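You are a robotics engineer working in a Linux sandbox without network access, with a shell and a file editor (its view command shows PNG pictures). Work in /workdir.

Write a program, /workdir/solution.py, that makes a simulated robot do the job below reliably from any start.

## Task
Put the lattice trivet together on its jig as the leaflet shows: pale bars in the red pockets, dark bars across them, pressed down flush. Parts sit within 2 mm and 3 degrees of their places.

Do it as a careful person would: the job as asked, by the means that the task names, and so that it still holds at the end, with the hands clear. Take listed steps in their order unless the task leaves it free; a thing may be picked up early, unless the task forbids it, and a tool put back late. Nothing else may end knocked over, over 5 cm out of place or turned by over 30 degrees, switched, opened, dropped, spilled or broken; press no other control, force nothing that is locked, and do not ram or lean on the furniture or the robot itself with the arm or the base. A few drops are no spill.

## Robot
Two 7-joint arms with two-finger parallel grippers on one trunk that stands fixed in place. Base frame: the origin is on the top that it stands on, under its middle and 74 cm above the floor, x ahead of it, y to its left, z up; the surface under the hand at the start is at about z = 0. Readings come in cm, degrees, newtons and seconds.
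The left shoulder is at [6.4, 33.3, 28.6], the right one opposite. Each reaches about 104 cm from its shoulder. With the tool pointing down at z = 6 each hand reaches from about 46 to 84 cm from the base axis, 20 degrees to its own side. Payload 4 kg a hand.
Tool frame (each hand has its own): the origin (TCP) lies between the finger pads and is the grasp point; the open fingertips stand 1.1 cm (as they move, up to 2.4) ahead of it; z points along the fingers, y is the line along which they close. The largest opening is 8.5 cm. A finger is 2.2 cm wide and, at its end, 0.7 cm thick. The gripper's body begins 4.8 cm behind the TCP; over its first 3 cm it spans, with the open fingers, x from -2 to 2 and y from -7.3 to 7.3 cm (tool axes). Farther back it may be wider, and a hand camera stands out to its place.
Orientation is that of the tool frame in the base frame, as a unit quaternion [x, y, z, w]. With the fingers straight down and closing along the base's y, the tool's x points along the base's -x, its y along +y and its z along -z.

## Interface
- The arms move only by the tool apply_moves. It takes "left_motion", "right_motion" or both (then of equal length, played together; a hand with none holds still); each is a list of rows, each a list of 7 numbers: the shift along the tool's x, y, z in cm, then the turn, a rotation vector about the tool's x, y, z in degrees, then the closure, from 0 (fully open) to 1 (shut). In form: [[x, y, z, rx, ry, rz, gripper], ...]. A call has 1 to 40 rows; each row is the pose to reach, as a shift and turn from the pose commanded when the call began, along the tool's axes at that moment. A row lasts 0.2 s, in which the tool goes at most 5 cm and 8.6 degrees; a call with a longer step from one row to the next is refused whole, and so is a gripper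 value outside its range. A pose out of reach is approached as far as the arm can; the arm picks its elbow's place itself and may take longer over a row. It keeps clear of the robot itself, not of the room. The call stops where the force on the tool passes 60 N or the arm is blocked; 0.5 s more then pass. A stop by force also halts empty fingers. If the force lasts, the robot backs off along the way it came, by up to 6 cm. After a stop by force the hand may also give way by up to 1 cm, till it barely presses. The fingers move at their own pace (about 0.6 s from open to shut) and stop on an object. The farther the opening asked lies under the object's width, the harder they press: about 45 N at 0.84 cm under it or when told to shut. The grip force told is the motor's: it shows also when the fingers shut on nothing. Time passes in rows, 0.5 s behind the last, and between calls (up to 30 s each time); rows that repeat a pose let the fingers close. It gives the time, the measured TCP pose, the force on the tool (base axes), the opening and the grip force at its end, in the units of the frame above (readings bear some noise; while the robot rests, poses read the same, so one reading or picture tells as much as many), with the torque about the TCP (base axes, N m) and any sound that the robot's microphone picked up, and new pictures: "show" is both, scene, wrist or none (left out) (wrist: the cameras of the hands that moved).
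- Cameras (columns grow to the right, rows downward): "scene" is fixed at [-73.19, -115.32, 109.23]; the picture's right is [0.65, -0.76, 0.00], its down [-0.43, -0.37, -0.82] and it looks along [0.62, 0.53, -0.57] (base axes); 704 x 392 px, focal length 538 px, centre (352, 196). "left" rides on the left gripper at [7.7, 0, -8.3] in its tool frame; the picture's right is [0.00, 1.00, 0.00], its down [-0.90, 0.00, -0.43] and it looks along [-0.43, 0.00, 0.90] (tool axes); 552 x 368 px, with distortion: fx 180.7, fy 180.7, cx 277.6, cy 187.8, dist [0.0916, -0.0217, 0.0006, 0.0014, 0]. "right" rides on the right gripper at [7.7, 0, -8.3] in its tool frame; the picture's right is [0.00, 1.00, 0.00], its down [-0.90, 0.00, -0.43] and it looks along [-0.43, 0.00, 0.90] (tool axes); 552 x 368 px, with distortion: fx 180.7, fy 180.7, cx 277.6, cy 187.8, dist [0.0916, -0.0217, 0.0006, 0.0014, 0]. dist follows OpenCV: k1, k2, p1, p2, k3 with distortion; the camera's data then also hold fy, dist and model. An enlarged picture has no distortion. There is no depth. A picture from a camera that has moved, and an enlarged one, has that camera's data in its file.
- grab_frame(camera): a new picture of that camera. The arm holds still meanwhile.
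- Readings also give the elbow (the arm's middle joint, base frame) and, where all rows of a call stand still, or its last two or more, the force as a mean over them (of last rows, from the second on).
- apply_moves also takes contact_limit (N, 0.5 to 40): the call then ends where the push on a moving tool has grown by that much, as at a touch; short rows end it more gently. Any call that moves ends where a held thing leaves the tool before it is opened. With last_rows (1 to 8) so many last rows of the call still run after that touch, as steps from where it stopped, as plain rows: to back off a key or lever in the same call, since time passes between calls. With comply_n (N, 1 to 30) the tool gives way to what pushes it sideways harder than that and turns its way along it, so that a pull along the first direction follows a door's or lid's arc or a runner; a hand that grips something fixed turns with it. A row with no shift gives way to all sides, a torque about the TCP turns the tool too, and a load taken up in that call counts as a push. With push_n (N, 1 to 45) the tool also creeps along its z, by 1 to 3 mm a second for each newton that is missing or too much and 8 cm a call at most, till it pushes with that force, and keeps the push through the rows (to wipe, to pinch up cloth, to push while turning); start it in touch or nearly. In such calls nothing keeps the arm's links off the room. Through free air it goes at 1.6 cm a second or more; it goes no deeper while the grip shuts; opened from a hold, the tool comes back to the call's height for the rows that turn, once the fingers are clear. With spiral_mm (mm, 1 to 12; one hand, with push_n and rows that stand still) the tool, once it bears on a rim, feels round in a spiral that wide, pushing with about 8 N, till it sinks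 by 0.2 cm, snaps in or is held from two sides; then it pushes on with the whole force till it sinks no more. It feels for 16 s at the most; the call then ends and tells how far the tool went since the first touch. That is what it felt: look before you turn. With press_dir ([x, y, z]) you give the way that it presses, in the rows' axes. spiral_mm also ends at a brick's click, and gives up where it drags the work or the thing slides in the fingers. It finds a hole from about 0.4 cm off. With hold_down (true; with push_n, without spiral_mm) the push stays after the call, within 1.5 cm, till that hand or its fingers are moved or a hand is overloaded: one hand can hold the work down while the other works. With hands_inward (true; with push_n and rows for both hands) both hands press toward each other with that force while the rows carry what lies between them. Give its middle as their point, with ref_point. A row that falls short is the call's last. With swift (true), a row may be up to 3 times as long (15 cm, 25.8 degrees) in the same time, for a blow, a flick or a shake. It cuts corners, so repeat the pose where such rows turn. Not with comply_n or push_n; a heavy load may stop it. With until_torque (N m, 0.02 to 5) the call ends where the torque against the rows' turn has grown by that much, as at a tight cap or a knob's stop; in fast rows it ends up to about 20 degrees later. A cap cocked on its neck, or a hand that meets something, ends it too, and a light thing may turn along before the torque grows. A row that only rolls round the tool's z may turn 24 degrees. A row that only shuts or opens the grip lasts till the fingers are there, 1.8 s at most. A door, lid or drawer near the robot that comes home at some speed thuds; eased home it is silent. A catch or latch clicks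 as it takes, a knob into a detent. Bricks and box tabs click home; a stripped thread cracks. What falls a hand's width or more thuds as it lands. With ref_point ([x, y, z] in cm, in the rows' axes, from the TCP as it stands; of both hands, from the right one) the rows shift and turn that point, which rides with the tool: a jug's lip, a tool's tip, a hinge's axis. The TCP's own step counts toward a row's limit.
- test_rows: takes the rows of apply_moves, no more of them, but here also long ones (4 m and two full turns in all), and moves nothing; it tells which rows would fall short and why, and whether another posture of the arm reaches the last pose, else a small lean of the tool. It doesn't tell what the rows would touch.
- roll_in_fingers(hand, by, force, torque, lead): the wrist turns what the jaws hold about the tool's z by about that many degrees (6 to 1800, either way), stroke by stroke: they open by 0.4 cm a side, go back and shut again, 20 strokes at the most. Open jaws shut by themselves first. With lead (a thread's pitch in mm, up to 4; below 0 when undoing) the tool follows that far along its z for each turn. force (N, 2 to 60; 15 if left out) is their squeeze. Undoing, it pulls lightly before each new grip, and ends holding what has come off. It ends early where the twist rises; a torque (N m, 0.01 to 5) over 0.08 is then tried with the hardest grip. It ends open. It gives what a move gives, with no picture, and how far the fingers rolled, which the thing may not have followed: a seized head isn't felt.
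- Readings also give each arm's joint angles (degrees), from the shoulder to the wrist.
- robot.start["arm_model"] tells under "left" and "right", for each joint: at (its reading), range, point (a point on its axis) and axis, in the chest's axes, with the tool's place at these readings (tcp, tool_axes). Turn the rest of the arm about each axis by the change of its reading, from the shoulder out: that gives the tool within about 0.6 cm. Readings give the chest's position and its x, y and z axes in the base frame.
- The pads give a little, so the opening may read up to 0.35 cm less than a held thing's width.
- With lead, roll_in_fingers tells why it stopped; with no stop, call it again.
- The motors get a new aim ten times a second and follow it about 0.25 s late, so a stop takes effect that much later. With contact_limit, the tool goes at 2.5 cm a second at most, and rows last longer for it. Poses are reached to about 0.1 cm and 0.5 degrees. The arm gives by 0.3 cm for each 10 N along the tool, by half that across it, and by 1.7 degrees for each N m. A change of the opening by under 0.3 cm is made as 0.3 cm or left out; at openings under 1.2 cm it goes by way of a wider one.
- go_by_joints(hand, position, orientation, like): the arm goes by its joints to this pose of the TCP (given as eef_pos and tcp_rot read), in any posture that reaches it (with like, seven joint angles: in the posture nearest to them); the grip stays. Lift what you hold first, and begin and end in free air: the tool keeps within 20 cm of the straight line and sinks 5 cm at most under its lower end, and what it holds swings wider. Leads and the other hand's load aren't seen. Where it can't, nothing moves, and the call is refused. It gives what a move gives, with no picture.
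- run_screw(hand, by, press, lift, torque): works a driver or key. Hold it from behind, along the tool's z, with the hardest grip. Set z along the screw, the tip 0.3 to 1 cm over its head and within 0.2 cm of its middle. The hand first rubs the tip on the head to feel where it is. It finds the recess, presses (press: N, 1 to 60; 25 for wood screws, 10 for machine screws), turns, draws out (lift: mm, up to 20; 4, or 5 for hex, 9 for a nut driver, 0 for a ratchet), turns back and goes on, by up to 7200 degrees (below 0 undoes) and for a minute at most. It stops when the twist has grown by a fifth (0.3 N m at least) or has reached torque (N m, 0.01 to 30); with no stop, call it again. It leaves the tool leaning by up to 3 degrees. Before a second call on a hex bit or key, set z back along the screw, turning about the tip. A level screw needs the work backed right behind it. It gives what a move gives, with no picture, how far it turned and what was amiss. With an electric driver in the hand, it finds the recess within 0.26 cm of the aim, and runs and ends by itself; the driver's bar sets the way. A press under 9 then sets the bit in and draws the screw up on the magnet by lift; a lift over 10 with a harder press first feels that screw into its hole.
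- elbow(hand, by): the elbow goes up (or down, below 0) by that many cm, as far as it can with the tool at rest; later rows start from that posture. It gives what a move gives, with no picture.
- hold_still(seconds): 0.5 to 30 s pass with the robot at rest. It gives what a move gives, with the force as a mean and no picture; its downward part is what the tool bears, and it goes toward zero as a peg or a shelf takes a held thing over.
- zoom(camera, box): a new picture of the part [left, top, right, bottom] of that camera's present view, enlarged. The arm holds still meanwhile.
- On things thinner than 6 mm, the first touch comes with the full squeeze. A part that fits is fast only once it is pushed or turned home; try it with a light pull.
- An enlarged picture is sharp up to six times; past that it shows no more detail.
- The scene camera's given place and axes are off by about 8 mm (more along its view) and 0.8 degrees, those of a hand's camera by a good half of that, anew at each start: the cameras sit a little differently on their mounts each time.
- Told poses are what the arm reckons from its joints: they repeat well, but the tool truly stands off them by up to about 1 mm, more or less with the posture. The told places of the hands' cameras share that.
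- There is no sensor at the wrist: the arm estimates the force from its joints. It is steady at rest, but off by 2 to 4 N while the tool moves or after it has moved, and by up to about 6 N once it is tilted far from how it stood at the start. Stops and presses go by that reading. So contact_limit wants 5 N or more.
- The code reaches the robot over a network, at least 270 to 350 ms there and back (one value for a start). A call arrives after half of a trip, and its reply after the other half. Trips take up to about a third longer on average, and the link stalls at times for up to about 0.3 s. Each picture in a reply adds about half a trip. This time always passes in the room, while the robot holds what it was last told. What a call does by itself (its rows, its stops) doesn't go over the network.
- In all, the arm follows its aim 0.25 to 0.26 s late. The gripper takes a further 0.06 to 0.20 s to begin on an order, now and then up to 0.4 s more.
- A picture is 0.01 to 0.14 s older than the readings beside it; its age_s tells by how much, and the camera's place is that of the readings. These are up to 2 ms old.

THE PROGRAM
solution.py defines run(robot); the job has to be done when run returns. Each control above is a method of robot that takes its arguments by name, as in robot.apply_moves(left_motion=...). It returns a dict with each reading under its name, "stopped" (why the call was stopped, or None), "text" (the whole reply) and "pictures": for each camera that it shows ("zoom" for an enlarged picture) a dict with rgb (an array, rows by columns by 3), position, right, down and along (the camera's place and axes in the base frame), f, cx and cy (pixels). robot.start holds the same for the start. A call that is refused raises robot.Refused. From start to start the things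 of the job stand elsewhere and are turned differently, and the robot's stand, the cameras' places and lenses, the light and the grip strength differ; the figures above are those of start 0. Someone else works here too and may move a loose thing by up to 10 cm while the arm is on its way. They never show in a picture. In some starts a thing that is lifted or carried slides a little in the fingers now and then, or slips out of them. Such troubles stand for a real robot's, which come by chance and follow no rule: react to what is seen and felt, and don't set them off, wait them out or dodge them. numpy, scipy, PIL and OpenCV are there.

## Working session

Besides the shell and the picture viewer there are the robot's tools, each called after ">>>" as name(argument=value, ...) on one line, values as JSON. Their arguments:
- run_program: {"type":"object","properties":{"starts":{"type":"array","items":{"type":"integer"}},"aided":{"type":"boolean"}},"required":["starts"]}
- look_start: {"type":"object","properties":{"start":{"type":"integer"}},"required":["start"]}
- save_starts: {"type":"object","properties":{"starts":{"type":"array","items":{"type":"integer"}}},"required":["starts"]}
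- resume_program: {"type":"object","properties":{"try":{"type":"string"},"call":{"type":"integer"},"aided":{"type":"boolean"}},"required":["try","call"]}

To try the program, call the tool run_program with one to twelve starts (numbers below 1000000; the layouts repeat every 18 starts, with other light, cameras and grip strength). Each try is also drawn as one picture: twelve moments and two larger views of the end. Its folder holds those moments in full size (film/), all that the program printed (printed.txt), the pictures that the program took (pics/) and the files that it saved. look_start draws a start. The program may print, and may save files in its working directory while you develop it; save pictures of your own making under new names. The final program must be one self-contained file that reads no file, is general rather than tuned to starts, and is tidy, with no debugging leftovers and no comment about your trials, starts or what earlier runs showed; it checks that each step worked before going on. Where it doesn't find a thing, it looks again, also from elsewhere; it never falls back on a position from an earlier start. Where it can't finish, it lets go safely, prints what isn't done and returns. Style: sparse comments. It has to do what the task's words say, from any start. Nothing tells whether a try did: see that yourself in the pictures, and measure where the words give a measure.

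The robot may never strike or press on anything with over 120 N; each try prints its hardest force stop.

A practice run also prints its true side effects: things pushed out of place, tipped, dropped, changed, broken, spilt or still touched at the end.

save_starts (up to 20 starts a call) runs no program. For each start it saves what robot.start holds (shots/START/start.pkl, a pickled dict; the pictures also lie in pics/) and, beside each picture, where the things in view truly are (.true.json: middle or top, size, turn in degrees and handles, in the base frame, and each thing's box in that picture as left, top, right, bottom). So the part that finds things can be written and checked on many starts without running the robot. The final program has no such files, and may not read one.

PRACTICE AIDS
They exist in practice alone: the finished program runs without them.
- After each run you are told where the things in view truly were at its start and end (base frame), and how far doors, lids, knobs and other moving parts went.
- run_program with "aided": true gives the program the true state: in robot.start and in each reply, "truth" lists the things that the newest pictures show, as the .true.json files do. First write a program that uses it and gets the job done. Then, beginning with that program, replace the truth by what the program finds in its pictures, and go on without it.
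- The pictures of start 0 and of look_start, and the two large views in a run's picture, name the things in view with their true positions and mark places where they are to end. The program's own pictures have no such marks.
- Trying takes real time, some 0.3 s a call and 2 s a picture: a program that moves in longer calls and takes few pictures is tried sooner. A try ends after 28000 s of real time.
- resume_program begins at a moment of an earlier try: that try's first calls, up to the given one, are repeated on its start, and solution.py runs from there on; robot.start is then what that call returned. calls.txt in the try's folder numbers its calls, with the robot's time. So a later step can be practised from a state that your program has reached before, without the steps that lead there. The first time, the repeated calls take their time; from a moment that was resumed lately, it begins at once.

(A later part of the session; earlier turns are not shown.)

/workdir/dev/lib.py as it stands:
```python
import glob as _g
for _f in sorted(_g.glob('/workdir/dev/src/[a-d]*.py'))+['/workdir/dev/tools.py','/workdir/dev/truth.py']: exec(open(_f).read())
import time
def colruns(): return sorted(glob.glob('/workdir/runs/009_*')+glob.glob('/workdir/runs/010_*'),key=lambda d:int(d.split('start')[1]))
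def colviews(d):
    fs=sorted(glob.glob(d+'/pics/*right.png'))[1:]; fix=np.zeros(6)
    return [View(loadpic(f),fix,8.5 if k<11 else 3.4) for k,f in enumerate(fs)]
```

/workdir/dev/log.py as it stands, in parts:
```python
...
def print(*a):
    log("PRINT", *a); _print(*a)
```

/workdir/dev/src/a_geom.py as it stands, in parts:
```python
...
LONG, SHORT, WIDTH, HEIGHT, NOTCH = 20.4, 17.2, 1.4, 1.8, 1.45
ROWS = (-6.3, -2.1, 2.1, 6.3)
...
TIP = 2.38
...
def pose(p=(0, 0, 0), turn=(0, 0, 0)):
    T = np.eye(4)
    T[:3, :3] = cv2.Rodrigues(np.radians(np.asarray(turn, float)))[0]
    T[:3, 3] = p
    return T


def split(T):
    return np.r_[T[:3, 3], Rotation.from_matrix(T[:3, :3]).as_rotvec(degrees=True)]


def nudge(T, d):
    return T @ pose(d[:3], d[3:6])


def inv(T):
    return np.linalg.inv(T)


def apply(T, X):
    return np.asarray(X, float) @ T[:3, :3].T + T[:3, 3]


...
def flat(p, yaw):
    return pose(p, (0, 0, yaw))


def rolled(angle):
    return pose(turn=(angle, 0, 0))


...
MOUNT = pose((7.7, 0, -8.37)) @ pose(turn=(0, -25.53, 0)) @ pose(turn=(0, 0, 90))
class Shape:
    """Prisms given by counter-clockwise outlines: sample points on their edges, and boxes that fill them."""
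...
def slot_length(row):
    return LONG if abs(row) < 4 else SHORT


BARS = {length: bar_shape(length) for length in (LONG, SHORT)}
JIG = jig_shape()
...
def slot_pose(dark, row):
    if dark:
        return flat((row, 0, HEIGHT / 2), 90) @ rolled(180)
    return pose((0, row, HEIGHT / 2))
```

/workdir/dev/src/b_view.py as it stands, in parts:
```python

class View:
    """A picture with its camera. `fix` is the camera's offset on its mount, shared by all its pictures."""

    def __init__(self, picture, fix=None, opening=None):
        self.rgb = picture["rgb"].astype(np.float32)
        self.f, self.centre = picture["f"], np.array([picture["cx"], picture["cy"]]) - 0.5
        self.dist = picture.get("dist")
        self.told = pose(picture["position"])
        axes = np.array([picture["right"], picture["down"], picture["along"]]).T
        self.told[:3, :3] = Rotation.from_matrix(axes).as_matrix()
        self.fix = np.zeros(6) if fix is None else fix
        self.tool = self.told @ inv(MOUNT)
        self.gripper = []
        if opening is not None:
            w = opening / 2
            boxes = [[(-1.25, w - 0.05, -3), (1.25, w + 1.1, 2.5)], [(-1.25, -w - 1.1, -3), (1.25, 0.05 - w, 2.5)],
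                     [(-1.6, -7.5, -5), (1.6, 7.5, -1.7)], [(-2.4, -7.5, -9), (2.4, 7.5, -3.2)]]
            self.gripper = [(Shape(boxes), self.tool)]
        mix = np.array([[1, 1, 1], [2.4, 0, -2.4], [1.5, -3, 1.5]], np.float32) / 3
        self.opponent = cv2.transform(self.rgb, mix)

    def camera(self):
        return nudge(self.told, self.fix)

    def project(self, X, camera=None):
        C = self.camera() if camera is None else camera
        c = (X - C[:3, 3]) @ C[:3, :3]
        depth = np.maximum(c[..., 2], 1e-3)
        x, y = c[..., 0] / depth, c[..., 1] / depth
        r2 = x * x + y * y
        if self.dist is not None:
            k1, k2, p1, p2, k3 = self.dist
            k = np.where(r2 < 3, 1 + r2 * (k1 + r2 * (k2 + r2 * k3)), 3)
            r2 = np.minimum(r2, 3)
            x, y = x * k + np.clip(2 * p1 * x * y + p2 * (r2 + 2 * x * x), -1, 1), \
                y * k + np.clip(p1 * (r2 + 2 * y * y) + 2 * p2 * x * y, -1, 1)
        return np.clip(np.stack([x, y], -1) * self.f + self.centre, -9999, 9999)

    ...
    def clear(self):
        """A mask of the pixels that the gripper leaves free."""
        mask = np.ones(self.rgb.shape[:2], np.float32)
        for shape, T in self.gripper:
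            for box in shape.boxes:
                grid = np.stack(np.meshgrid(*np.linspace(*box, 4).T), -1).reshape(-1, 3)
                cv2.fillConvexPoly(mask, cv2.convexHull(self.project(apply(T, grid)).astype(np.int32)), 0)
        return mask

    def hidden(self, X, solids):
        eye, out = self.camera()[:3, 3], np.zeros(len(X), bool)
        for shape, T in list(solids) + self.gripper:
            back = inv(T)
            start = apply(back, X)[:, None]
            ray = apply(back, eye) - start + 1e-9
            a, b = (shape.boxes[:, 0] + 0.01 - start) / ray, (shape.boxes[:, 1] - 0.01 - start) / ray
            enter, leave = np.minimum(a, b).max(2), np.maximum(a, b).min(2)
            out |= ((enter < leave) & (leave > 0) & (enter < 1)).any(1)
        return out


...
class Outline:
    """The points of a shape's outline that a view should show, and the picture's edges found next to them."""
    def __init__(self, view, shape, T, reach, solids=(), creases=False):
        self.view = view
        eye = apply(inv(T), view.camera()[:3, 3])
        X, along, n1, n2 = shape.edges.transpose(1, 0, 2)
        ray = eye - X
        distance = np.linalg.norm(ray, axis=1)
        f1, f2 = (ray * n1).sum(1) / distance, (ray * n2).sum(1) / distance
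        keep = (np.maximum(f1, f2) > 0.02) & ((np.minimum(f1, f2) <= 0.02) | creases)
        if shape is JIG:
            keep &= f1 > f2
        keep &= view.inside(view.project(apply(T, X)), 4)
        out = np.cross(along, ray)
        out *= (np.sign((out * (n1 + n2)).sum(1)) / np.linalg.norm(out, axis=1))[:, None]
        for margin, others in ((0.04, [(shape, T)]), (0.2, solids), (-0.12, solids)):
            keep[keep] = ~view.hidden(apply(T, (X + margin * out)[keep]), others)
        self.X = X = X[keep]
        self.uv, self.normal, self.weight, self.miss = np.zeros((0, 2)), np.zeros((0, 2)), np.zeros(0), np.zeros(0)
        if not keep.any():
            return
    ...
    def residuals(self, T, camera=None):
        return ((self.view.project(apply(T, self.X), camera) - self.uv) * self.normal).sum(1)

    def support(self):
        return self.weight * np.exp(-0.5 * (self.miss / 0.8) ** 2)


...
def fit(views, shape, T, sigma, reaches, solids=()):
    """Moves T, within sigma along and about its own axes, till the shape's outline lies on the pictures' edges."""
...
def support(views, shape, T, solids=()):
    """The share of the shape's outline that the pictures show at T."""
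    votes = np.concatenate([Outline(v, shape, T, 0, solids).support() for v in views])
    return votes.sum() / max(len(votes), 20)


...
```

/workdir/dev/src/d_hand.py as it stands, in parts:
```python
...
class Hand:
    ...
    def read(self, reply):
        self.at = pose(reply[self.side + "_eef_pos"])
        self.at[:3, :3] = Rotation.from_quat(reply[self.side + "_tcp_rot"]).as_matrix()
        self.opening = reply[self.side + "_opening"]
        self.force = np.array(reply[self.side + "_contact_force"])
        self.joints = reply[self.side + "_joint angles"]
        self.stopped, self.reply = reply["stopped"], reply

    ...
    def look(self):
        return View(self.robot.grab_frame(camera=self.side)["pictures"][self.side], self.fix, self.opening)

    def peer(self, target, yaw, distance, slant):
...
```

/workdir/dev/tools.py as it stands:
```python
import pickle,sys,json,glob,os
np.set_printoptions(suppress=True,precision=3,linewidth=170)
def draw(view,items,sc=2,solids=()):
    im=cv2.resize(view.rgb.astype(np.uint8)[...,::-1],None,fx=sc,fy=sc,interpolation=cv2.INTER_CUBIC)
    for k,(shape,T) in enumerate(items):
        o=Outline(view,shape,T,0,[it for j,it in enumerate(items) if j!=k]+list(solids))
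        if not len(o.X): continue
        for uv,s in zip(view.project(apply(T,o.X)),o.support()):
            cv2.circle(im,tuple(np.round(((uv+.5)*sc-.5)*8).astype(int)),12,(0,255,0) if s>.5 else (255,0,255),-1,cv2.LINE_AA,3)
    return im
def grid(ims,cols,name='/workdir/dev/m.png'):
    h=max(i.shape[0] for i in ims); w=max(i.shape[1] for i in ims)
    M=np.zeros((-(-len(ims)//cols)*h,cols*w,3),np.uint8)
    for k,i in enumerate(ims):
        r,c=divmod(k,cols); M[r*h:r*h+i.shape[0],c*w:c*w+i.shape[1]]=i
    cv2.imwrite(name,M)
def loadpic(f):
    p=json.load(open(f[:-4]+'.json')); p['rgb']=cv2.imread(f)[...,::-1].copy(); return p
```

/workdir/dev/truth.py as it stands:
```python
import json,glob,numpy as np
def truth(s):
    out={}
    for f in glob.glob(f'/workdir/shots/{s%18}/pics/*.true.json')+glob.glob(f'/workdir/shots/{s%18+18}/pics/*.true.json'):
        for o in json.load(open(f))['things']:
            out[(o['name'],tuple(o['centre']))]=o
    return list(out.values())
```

```bash
cd /workdir; cat > dev/t9.py <<'EOF'
exec(open('/workdir/dev/lib.py').read())
d='/workdir/runs/011_start17/pics/'
fix=np.array([-0.35,0.1,1.68,-0.24,0.03,0.56])
bar=flat((45.58,-15.81,2.3),45)@rolled(180)
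S=BARS[LONG]
for n in (149,151):
    v=View(loadpic(d+f'{n}_right.png'),fix,3.4)
    T=bar
    for reach in (.6,.4,.2,.1):
        o=Outline(v,S,T,reach)
        J=(o.residuals(nudge(T,[1e-4,0,0,0,0,0]))-o.residuals(T))/1e-4
        k=np.argsort(-abs(J))[:4]
        T=fit([v],S,T,[0.3, 0.3, 0.005, 0.01, 0.01, 2],(reach,))
        print(n,reach,split(inv(bar)@T),len(J),J[k],o.X[k,0],o.miss[k], (J*o.miss).sum())
    bar=T
EOF
python3 dev/t9.py
```

```text
149 0.6 [-0.012  0.08  -0.     0.    -0.    -0.007] 87 [21.158 21.158 21.158 21.157] [10.2 10.2 10.2 10.2] [-0.618 -0.556 -0.251 -0.058] -34.827645216586944
149 0.4 [-0.015  0.081 -0.     0.    -0.    -0.007] 87 [21.134 21.134 21.133 21.133] [10.2 10.2 10.2 10.2] [-0.527 -0.434  0.082  0.224] -7.305465850519209
149 0.2 [-0.009  0.081 -0.     0.    -0.    -0.008] 87 [21.128 21.128 21.128 21.127] [10.2 10.2 10.2 10.2] [-0.503  0.111  0.122  0.278] 8.145835438426097
149 0.1 [-0.009  0.081 -0.     0.    -0.    -0.008] 87 [21.14  21.14  21.14  21.139] [10.2 10.2 10.2 10.2] [-0.538 -0.143  0.035  0.167] -4.873109905542863
151 0.6 [ 0.042 -0.019 -0.     0.    -0.     0.02 ] 60 [3.494 3.408 0.71  0.695] [5.575 5.575 1.375 1.375] [0.869 0.966 0.72  0.854] 8.014198433480137
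151 0.4 [ 0.118 -0.02  -0.     0.    -0.     0.027] 60 [3.831 3.737 0.762 0.745] [5.575 5.575 1.375 1.375] [0.565 0.685 0.455 0.63 ] 5.9795267713203435
151 0.2 [ 0.101 -0.02  -0.     0.    -0.     0.013] 63 [-14.661   4.08    3.979   0.774] [7.025 5.575 5.575 1.375] [0.655 0.545 0.677 0.501] -3.4438510020130764
151 0.1 [ 0.074 -0.018 -0.     0.    -0.     0.013] 62 [-15.197   4.041   3.941   0.775] [7.025 5.575 5.575 1.375] [0.625 0.511 0.655 0.497] -3.599400525239508
```

```bash
cd /workdir; awk '$2>1235 && $2<1300' runs/011_start17/calls.txt | tr '\n' ';'; cat > dev/t9.py <<'EOF'
exec(open('/workdir/dev/lib.py').read())
d='/workdir/runs/011_start17/pics/'
fs=sorted(glob.glob(d+'*right.png'),key=lambda f:int(os.path.basename(f).split('_')[0]))
calls=[l.split() for l in open(d+'../calls.txt')]
g=[c for c in calls if c[3]=='grab_frame']
fs=fs[1:]
print(len(fs),len(g))
sel=[f for f,c in zip(fs,g) if 1245<float(c[1])<1300]
print([os.path.basename(f) for f in sel])
grid([cv2.imread(f) for f in sel[:9]],3)
EOF
python3 dev/t9.py
```

```text
783 1239.4 s test_rows;784 1241.8 s apply_moves;785 1242.1 s grab_frame;786 1243.7 s apply_moves;787 1244.0 s grab_frame;788 1246.4 s apply_moves;789 1248.2 s apply_moves;790 1249.8 s apply_moves;791 1250.1 s grab_frame;792 1252.6 s apply_moves;793 1254.2 s apply_moves;794 1255.6 s apply_moves;795 1258.1 s apply_moves;796 1258.4 s grab_frame;797 1261.4 s apply_moves;798 1261.7 s grab_frame;799 1264.7 s apply_moves;800 1265.0 s grab_frame;801 1268.1 s apply_moves;802 1268.4 s grab_frame;803 1271.3 s apply_moves;804 1271.6 s grab_frame;805 1274.6 s apply_moves;806 1274.9 s grab_frame;807 1281.2 s test_rows;808 1284.9 s apply_moves;809 1285.2 s grab_frame;810 1286.8 s apply_moves;811 1287.1 s grab_frame;812 1289.3 s apply_moves;813 1291.1 s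 apply_moves;814 1292.7 s apply_moves;815 1293.0 s grab_frame;816 1296.4 s apply_moves;817 1296.8 s grab_frame;818 1299.4 s apply_moves;819 1299.7 s grab_frame;371 371
['849_right.png', '854_right.png', '856_right.png', '858_right.png', '860_right.png', '862_right.png', '864_right.png', '868_right.png', '870_right.png', '874_right.png', '876_right.png', '878_right.png']
```

View /workdir/dev/m.png

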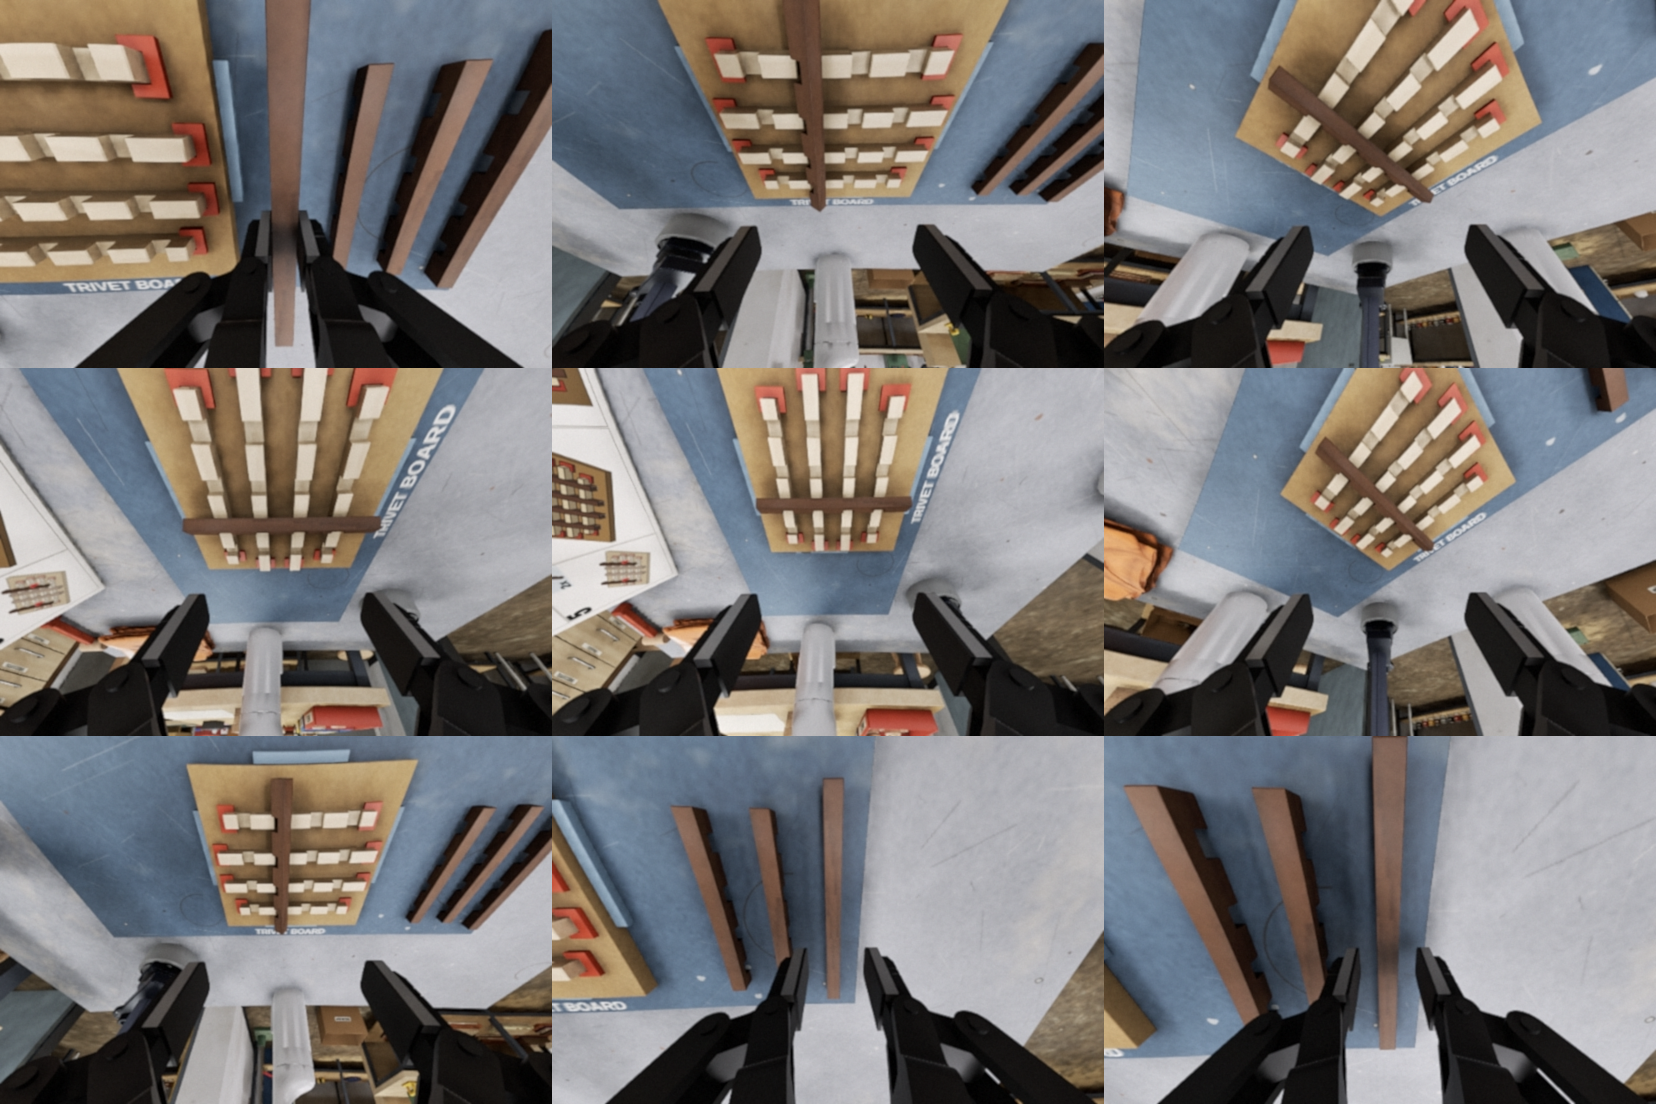

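```bash
cd /workdir; cat > dev/t9.py <<'EOF'
exec(open('/workdir/dev/lib.py').read())
for s in range(0,36,3):
    st=pickle.load(open(f'/workdir/shots/{s}/start.pkl','rb'))
    out=[]
    for side in ('right','left'):
        at=pose(st[side+'_eef_pos']); at[:3,:3]=Rotation.from_quat(st[side+'_tcp_rot']).as_matrix()
        v=View(st['pictures'][side]); out.append(split(inv(at)@v.tool).round(2))
    print(s,*out)
print(open('/workdir/runs/011_start17/pics/165_right.json').read())
EOF
python3 dev/t9.py; cat dev/t8.py dev/truth.py
```

```text
0 [-0.06  0.04  0.01 -0.13  0.03  0.01] [ 0.01 -0.02  0.01 -0.12  0.04 -0.05]
3 [0.04 0.05 0.02 0.04 0.04 0.  ] [-0.04 -0.02  0.02  0.02  0.04  0.  ]
6 [ 0.08 -0.    0.02 -0.02  0.22 -0.07] [-0.09  0.01  0.2   0.02  0.19 -0.02]
9 [-0.05  0.06  0.03  0.05  0.06 -0.06] [-0.   -0.05  0.01 -0.02  0.08 -0.03]
12 [ 0.02  0.01  0.02 -0.05 -0.13  0.05] [-0.06 -0.    0.02 -0.06 -0.12  0.09]
15 [-0.07 -0.06 -0.01  0.05 -0.1   0.01] [ 0.06 -0.02 -0.02  0.03 -0.09  0.05]
18 [-0.07 -0.1   0.03  0.08  0.13  0.09] [ 0.04 -0.01  0.02 -0.01  0.12  0.06]
21 [ 0.08  0.05  0.02 -0.12  0.06 -0.07] [-0.04  0.03  0.   -0.1   0.09 -0.07]
24 [ 0.01 -0.1   0.02  0.06  0.08 -0.02] [0.03 0.03 0.01 0.08 0.06 0.05]
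27 [ 0.04  0.06  0.   -0.06  0.03  0.02] [-0.07 -0.02  0.01  0.    0.08  0.09]
30 [ 0.02 -0.06  0.07  0.04  0.01 -0.02] [ 0.02  0.06  0.04 -0.06  0.06  0.04]
33 [ 0.01 -0.05  0.02  0.03  0.08 -0.03] [-0.02  0.06  0.    0.02  0.08 -0.07]
{"position": [39.26, 4.19, 16.23], "right": [0.7077, -0.7065, 0.0036], "down": [-0.6378, -0.6367, 0.4334], "along": [-0.304, -0.309, -0.9012], "f": 180.7, "cx": 277.6, "cy": 187.8, "fy": 180.7, "dist": [0.0916, -0.0217, 0.0006, 0.0014, 0], "model": "radial", "age_s": 0.037}
exec(open('/workdir/dev/lib.py').read())
cal=pickle.load(open('/workdir/dev/cal2.pkl','rb'))
ims=[]
for s,ks in ((10,(5,6,7,12)),(9,(5,7,11,12))):
    d=[d for d in colruns() if d.endswith(f'start{s}')][0]
    V=colviews(d); J,V[0].fix[:]=cal[s]
    for k in ks:
        v=V[k]; im=cv2.resize(v.rgb.astype(np.uint8)[...,::-1],None,fx=3,fy=3,interpolation=cv2.INTER_CUBIC)
        for z,c in ((0,(0,255,0)),(6,(0,0,255)),(10,(255,0,255))):
            P=np.array([(-8,-3,z),(8,-3,z),(8,3,z),(-8,3,z)],float)
            P=np.concatenate([np.linspace(P[i],P[(i+1)%4],10) for i in range(4)])
            cv2.polylines(im,[((v.project(P)+.5)*3).astype(np.int32)],True,c,1,cv2.LINE_AA)
        c=(v.project(np.array([3.,0,6]))*3).astype(int); im=np.pad(im,((600,600),(600,600),(0,0)))
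        c=np.clip(c,-200,[1800,1300])+600
        ims.append(im[c[1]-230:c[1]+230,c[0]-230:c[0]+230])
grid(ims,4)
import json,glob,numpy as np
def truth(s):
    out={}
    for f in glob.glob(f'/workdir/shots/{s%18}/pics/*.true.json')+glob.glob(f'/workdir/shots/{s%18+18}/pics/*.true.json'):
        for o in json.load(open(f))['things']:
            out[(o['name'],tuple(o['centre']))]=o
    return list(out.values())
```

```bash
cd /workdir; python3 - <<'EOF'
import re
p='dev/src/b_view.py'; s=open(p).read()
a=s.index('class View:'); b=s.index('    def camera(self):')
s=s[:a]+'''class View:
    """A hand camera's picture. `fix` is the camera's offset on its mount, shared by all its pictures."""

    def __init__(self, picture, fix, tool, opening):
        self.rgb = picture["rgb"].astype(np.float32)
        self.f, self.centre, self.dist = picture["f"], np.array([picture["cx"], picture["cy"]]) - 0.5, picture["dist"]
        self.told = pose(picture["position"])
        axes = np.array([picture["right"], picture["down"], picture["along"]]).T
        self.told[:3, :3] = Rotation.from_matrix(axes).as_matrix()
        self.fix, self.tool = fix, tool
        w = opening / 2
        jaw = np.array([[(-1.25, w - 0.05, -3), (1.25, w + 1.1, 2.5)], [(-1.6, w - 0.05, -5), (1.6, 7.5, -1.7)],
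                        [(-2.4, w - 0.05, -9), (2.4, 7.5, -3.2)]])
        self.gripper = Shape([*jaw, *np.sort(jaw * (1, -1, 1), 1), [(-2.4, -7.5, -9), (0.9, 7.5, -4.6)]])
        mix = np.array([[1, 1, 1], [2.4, 0, -2.4], [1.5, -3, 1.5]], np.float32) / 3
        self.opponent = cv2.transform(self.rgb, mix)

'''+s[b:]
s=s.replace('''        if self.dist is not None:
            k1, k2, p1, p2, k3 = self.dist
            k = np.where(r2 < 3, 1 + r2 * (k1 + r2 * (k2 + r2 * k3)), 3)
            r2 = np.minimum(r2, 3)
            x, y = x * k + np.clip(2 * p1 * x * y + p2 * (r2 + 2 * x * x), -1, 1), \\
                y * k + np.clip(p1 * (r2 + 2 * y * y) + 2 * p2 * x * y, -1, 1)
''','''        k1, k2, p1, p2, k3 = self.dist
        k = np.where(r2 < 3, 1 + r2 * (k1 + r2 * (k2 + r2 * k3)), 3)
        r2 = np.minimum(r2, 3)
        x, y = x * k + np.clip(2 * p1 * x * y + p2 * (r2 + 2 * x * x), -1, 1), \\
            y * k + np.clip(p1 * (r2 + 2 * y * y) + 2 * p2 * x * y, -1, 1)
''')
s=s.replace('''        for shape, T in self.gripper:
            for box in shape.boxes:
                grid = np.stack(np.meshgrid(*np.linspace(*box, 4).T), -1).reshape(-1, 3)
                cv2.fillConvexPoly(mask, cv2.convexHull(self.project(apply(T, grid)).astype(np.int32)), 0)
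''','''        for box in self.gripper.boxes:
            grid = np.stack(np.meshgrid(*np.linspace(*box, 4).T), -1).reshape(-1, 3)
            cv2.fillConvexPoly(mask, cv2.convexHull(self.project(apply(self.tool, grid)).astype(np.int32)), 0)
''')
s=s.replace('for shape, T in list(solids) + self.gripper:','for shape, T in [*solids, (self.gripper, self.tool)]:')
s=s.replace('''        if shape is JIG:
            keep &= f1 > f2
''','''        keep &= (abs(along[:, 0]) > 0.5) | (abs(np.where(abs(n1[:, 0]) < 0.5, f1, f2)) > 0.15)
        if shape is JIG:
            keep &= f1 > f2
''')
open(p,'w').write(s)
p='dev/src/d_hand.py'; s=open(p).read()
s=s.replace('''        return View(self.robot.grab_frame(camera=self.side)["pictures"][self.side], self.fix, self.opening)
''','''        self.read(self.robot.grab_frame(camera=self.side))
        return View(self.reply["pictures"][self.side], self.fix, self.at, self.opening)
''')
open(p,'w').write(s)
p='dev/lib.py'; s=open(p).read()
s=s.replace('import time\n','''import time
_View=View
def View(p,fix=None,opening=8.5):
    v=_View(p,np.zeros(6) if fix is None else fix,np.eye(4),opening); v.tool=v.told@inv(MOUNT); return v
def runpics(run):
    d=glob.glob(f'/workdir/runs/{run}_*')[0]
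    return sorted(glob.glob(d+'/pics/*right.png'),key=lambda f:int(os.path.basename(f).split('_')[0]))
''')
open(p,'w').write(s)
EOF
cat > dev/t9.py <<'EOF'
exec(open('/workdir/dev/lib.py').read())
d='/workdir/runs/011_start17/pics/'
fix=np.array([-0.35,0.1,1.68,-0.24,0.03,0.56])
jig=flat((35.38,-2.76,3.04),134.97)
bar=flat((45.58,-15.81,2.3),45)@rolled(180)
S=BARS[LONG]
for n in (149,151):
    v=View(loadpic(d+f'{n}_right.png'),fix,3.4)
    T=fit([v],S,bar,[0.3, 0.3, 0.005, 0.01, 0.01, 2],(.6,.4,.2,.1)); print(n,split(inv(bar)@T)); bar=T
PALE=Shape(np.concatenate([BARS[slot_length(r)].boxes+(0,r,.9) for r in ROWS]))
PALE.edges=np.concatenate([BARS[slot_length(r)].edges+np.array([(0,r,.9),(0,0,0),(0,0,0),(0,0,0)]) for r in ROWS])
ims=[]
for n in (156,158,160,162,165,168,170,174):
    v=View(loadpic(d+f'{n}_right.png'),fix,1.4)
    g=v.tool@pose((0,0,TIP-.5))
    T=fit([v],S,g,[0.3,0.1,0.06,0.5,0.3,0.5],(0.3,0.15,0.1,0.06))
    T2=fit([v],S,g,[0.3,0.1,0.02,0.5,0.05,0.5],(0.3,0.15,0.1,0.06))
    J=fit([v],JIG,jig,[0.08,0.08,0.04,0.1,0.1,0.2],(0.25,0.15,0.1,0.05),[(S,T),(PALE,jig)])
    P=fit([v],PALE,J,[0.06,0.06,0.02,0.1,0.1,0.2],(0.15,0.1,0.05),[(S,T),(JIG,J)])
    print(n,split(inv(g)@T).round(2),split(inv(g)@T2)[:3].round(2),'J',split(inv(jig)@J)[[0,1,2,5]].round(2),'P',split(inv(jig)@P)[[0,1,2,5]].round(2),round(support([v],PALE,P,[(S,T),(JIG,J)]),2),'rel',split(inv(P@slot_pose(True,-2.1))@T)[:3].round(2))
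    ims.append(draw(v,[(S,T),(PALE,P)],solids=[(JIG,J)]))
grid([ims[0],ims[4]],2)
EOF
python3 dev/t9.py
```

```text
149 [-0.005  0.082  0.     0.     0.    -0.01 ]
151 [-0.008 -0.016  0.     0.    -0.    -0.014]
156 [-0.13  0.02 -0.02 -0.01  0.04  0.12] [-0.15  0.02 -0.  ] J [ 0.   -0.02  0.01 -0.  ] P [-0.04 -0.03  0.03 -0.06] 0.79 rel [  1.92 -14.42  -3.28]
158 [-0.13  0.02 -0.02  0.    0.03  0.11] [-0.15  0.03 -0.  ] J [-0.01  0.01 -0.02  0.01] P [-0.02  0.02 -0.02 -0.01] 0.84 rel [ 0.06  4.28 -3.21]
160 [-0.14  0.03 -0.01  0.01 -0.01  0.11] [-0.16  0.03 -0.  ] J [-0.    0.01 -0.01  0.01] P [-0.01  0.02 -0.   -0.  ] 0.84 rel [ 0.18  4.24 -2.06]
162 [-0.14  0.03 -0.01  0.01 -0.01  0.1 ] [-0.16  0.03 -0.  ] J [-0.01  0.01  0.01  0.03] P [-0.02  0.02  0.01 -0.01] 0.83 rel [ 0.18  4.24 -2.04]
165 [-0.14  0.03 -0.01  0.01 -0.01  0.1 ] [-0.16  0.03 -0.  ] J [ 0.02  0.02  0.01 -0.01] P [ 0.01  0.03  0.01 -0.02] 0.83 rel [ 0.18  4.2  -2.05]
168 [-0.14  0.03 -0.01  0.01  0.01  0.06] [-0.16  0.03 -0.  ] J [-0.01  0.    0.01  0.01] P [-0.03  0.01  0.    0.02] 0.88 rel [ 0.19  4.12 -2.36]
170 [-0.14  0.03 -0.01  0.01 -0.01  0.07] [-0.16  0.03 -0.  ] J [-0.02  0.   -0.01  0.03] P [-0.03 -0.   -0.01  0.05] 0.9 rel [ 0.16  4.23 -2.05]
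174 [-0.15  0.03 -0.02  0.01  0.01  0.03] [-0.18  0.03 -0.  ] J [-0.   -0.01 -0.01  0.01] P [ 0.03 -0.01 -0.01  0.07] 0.89 rel [ 0.24  4.2  -2.26]
```

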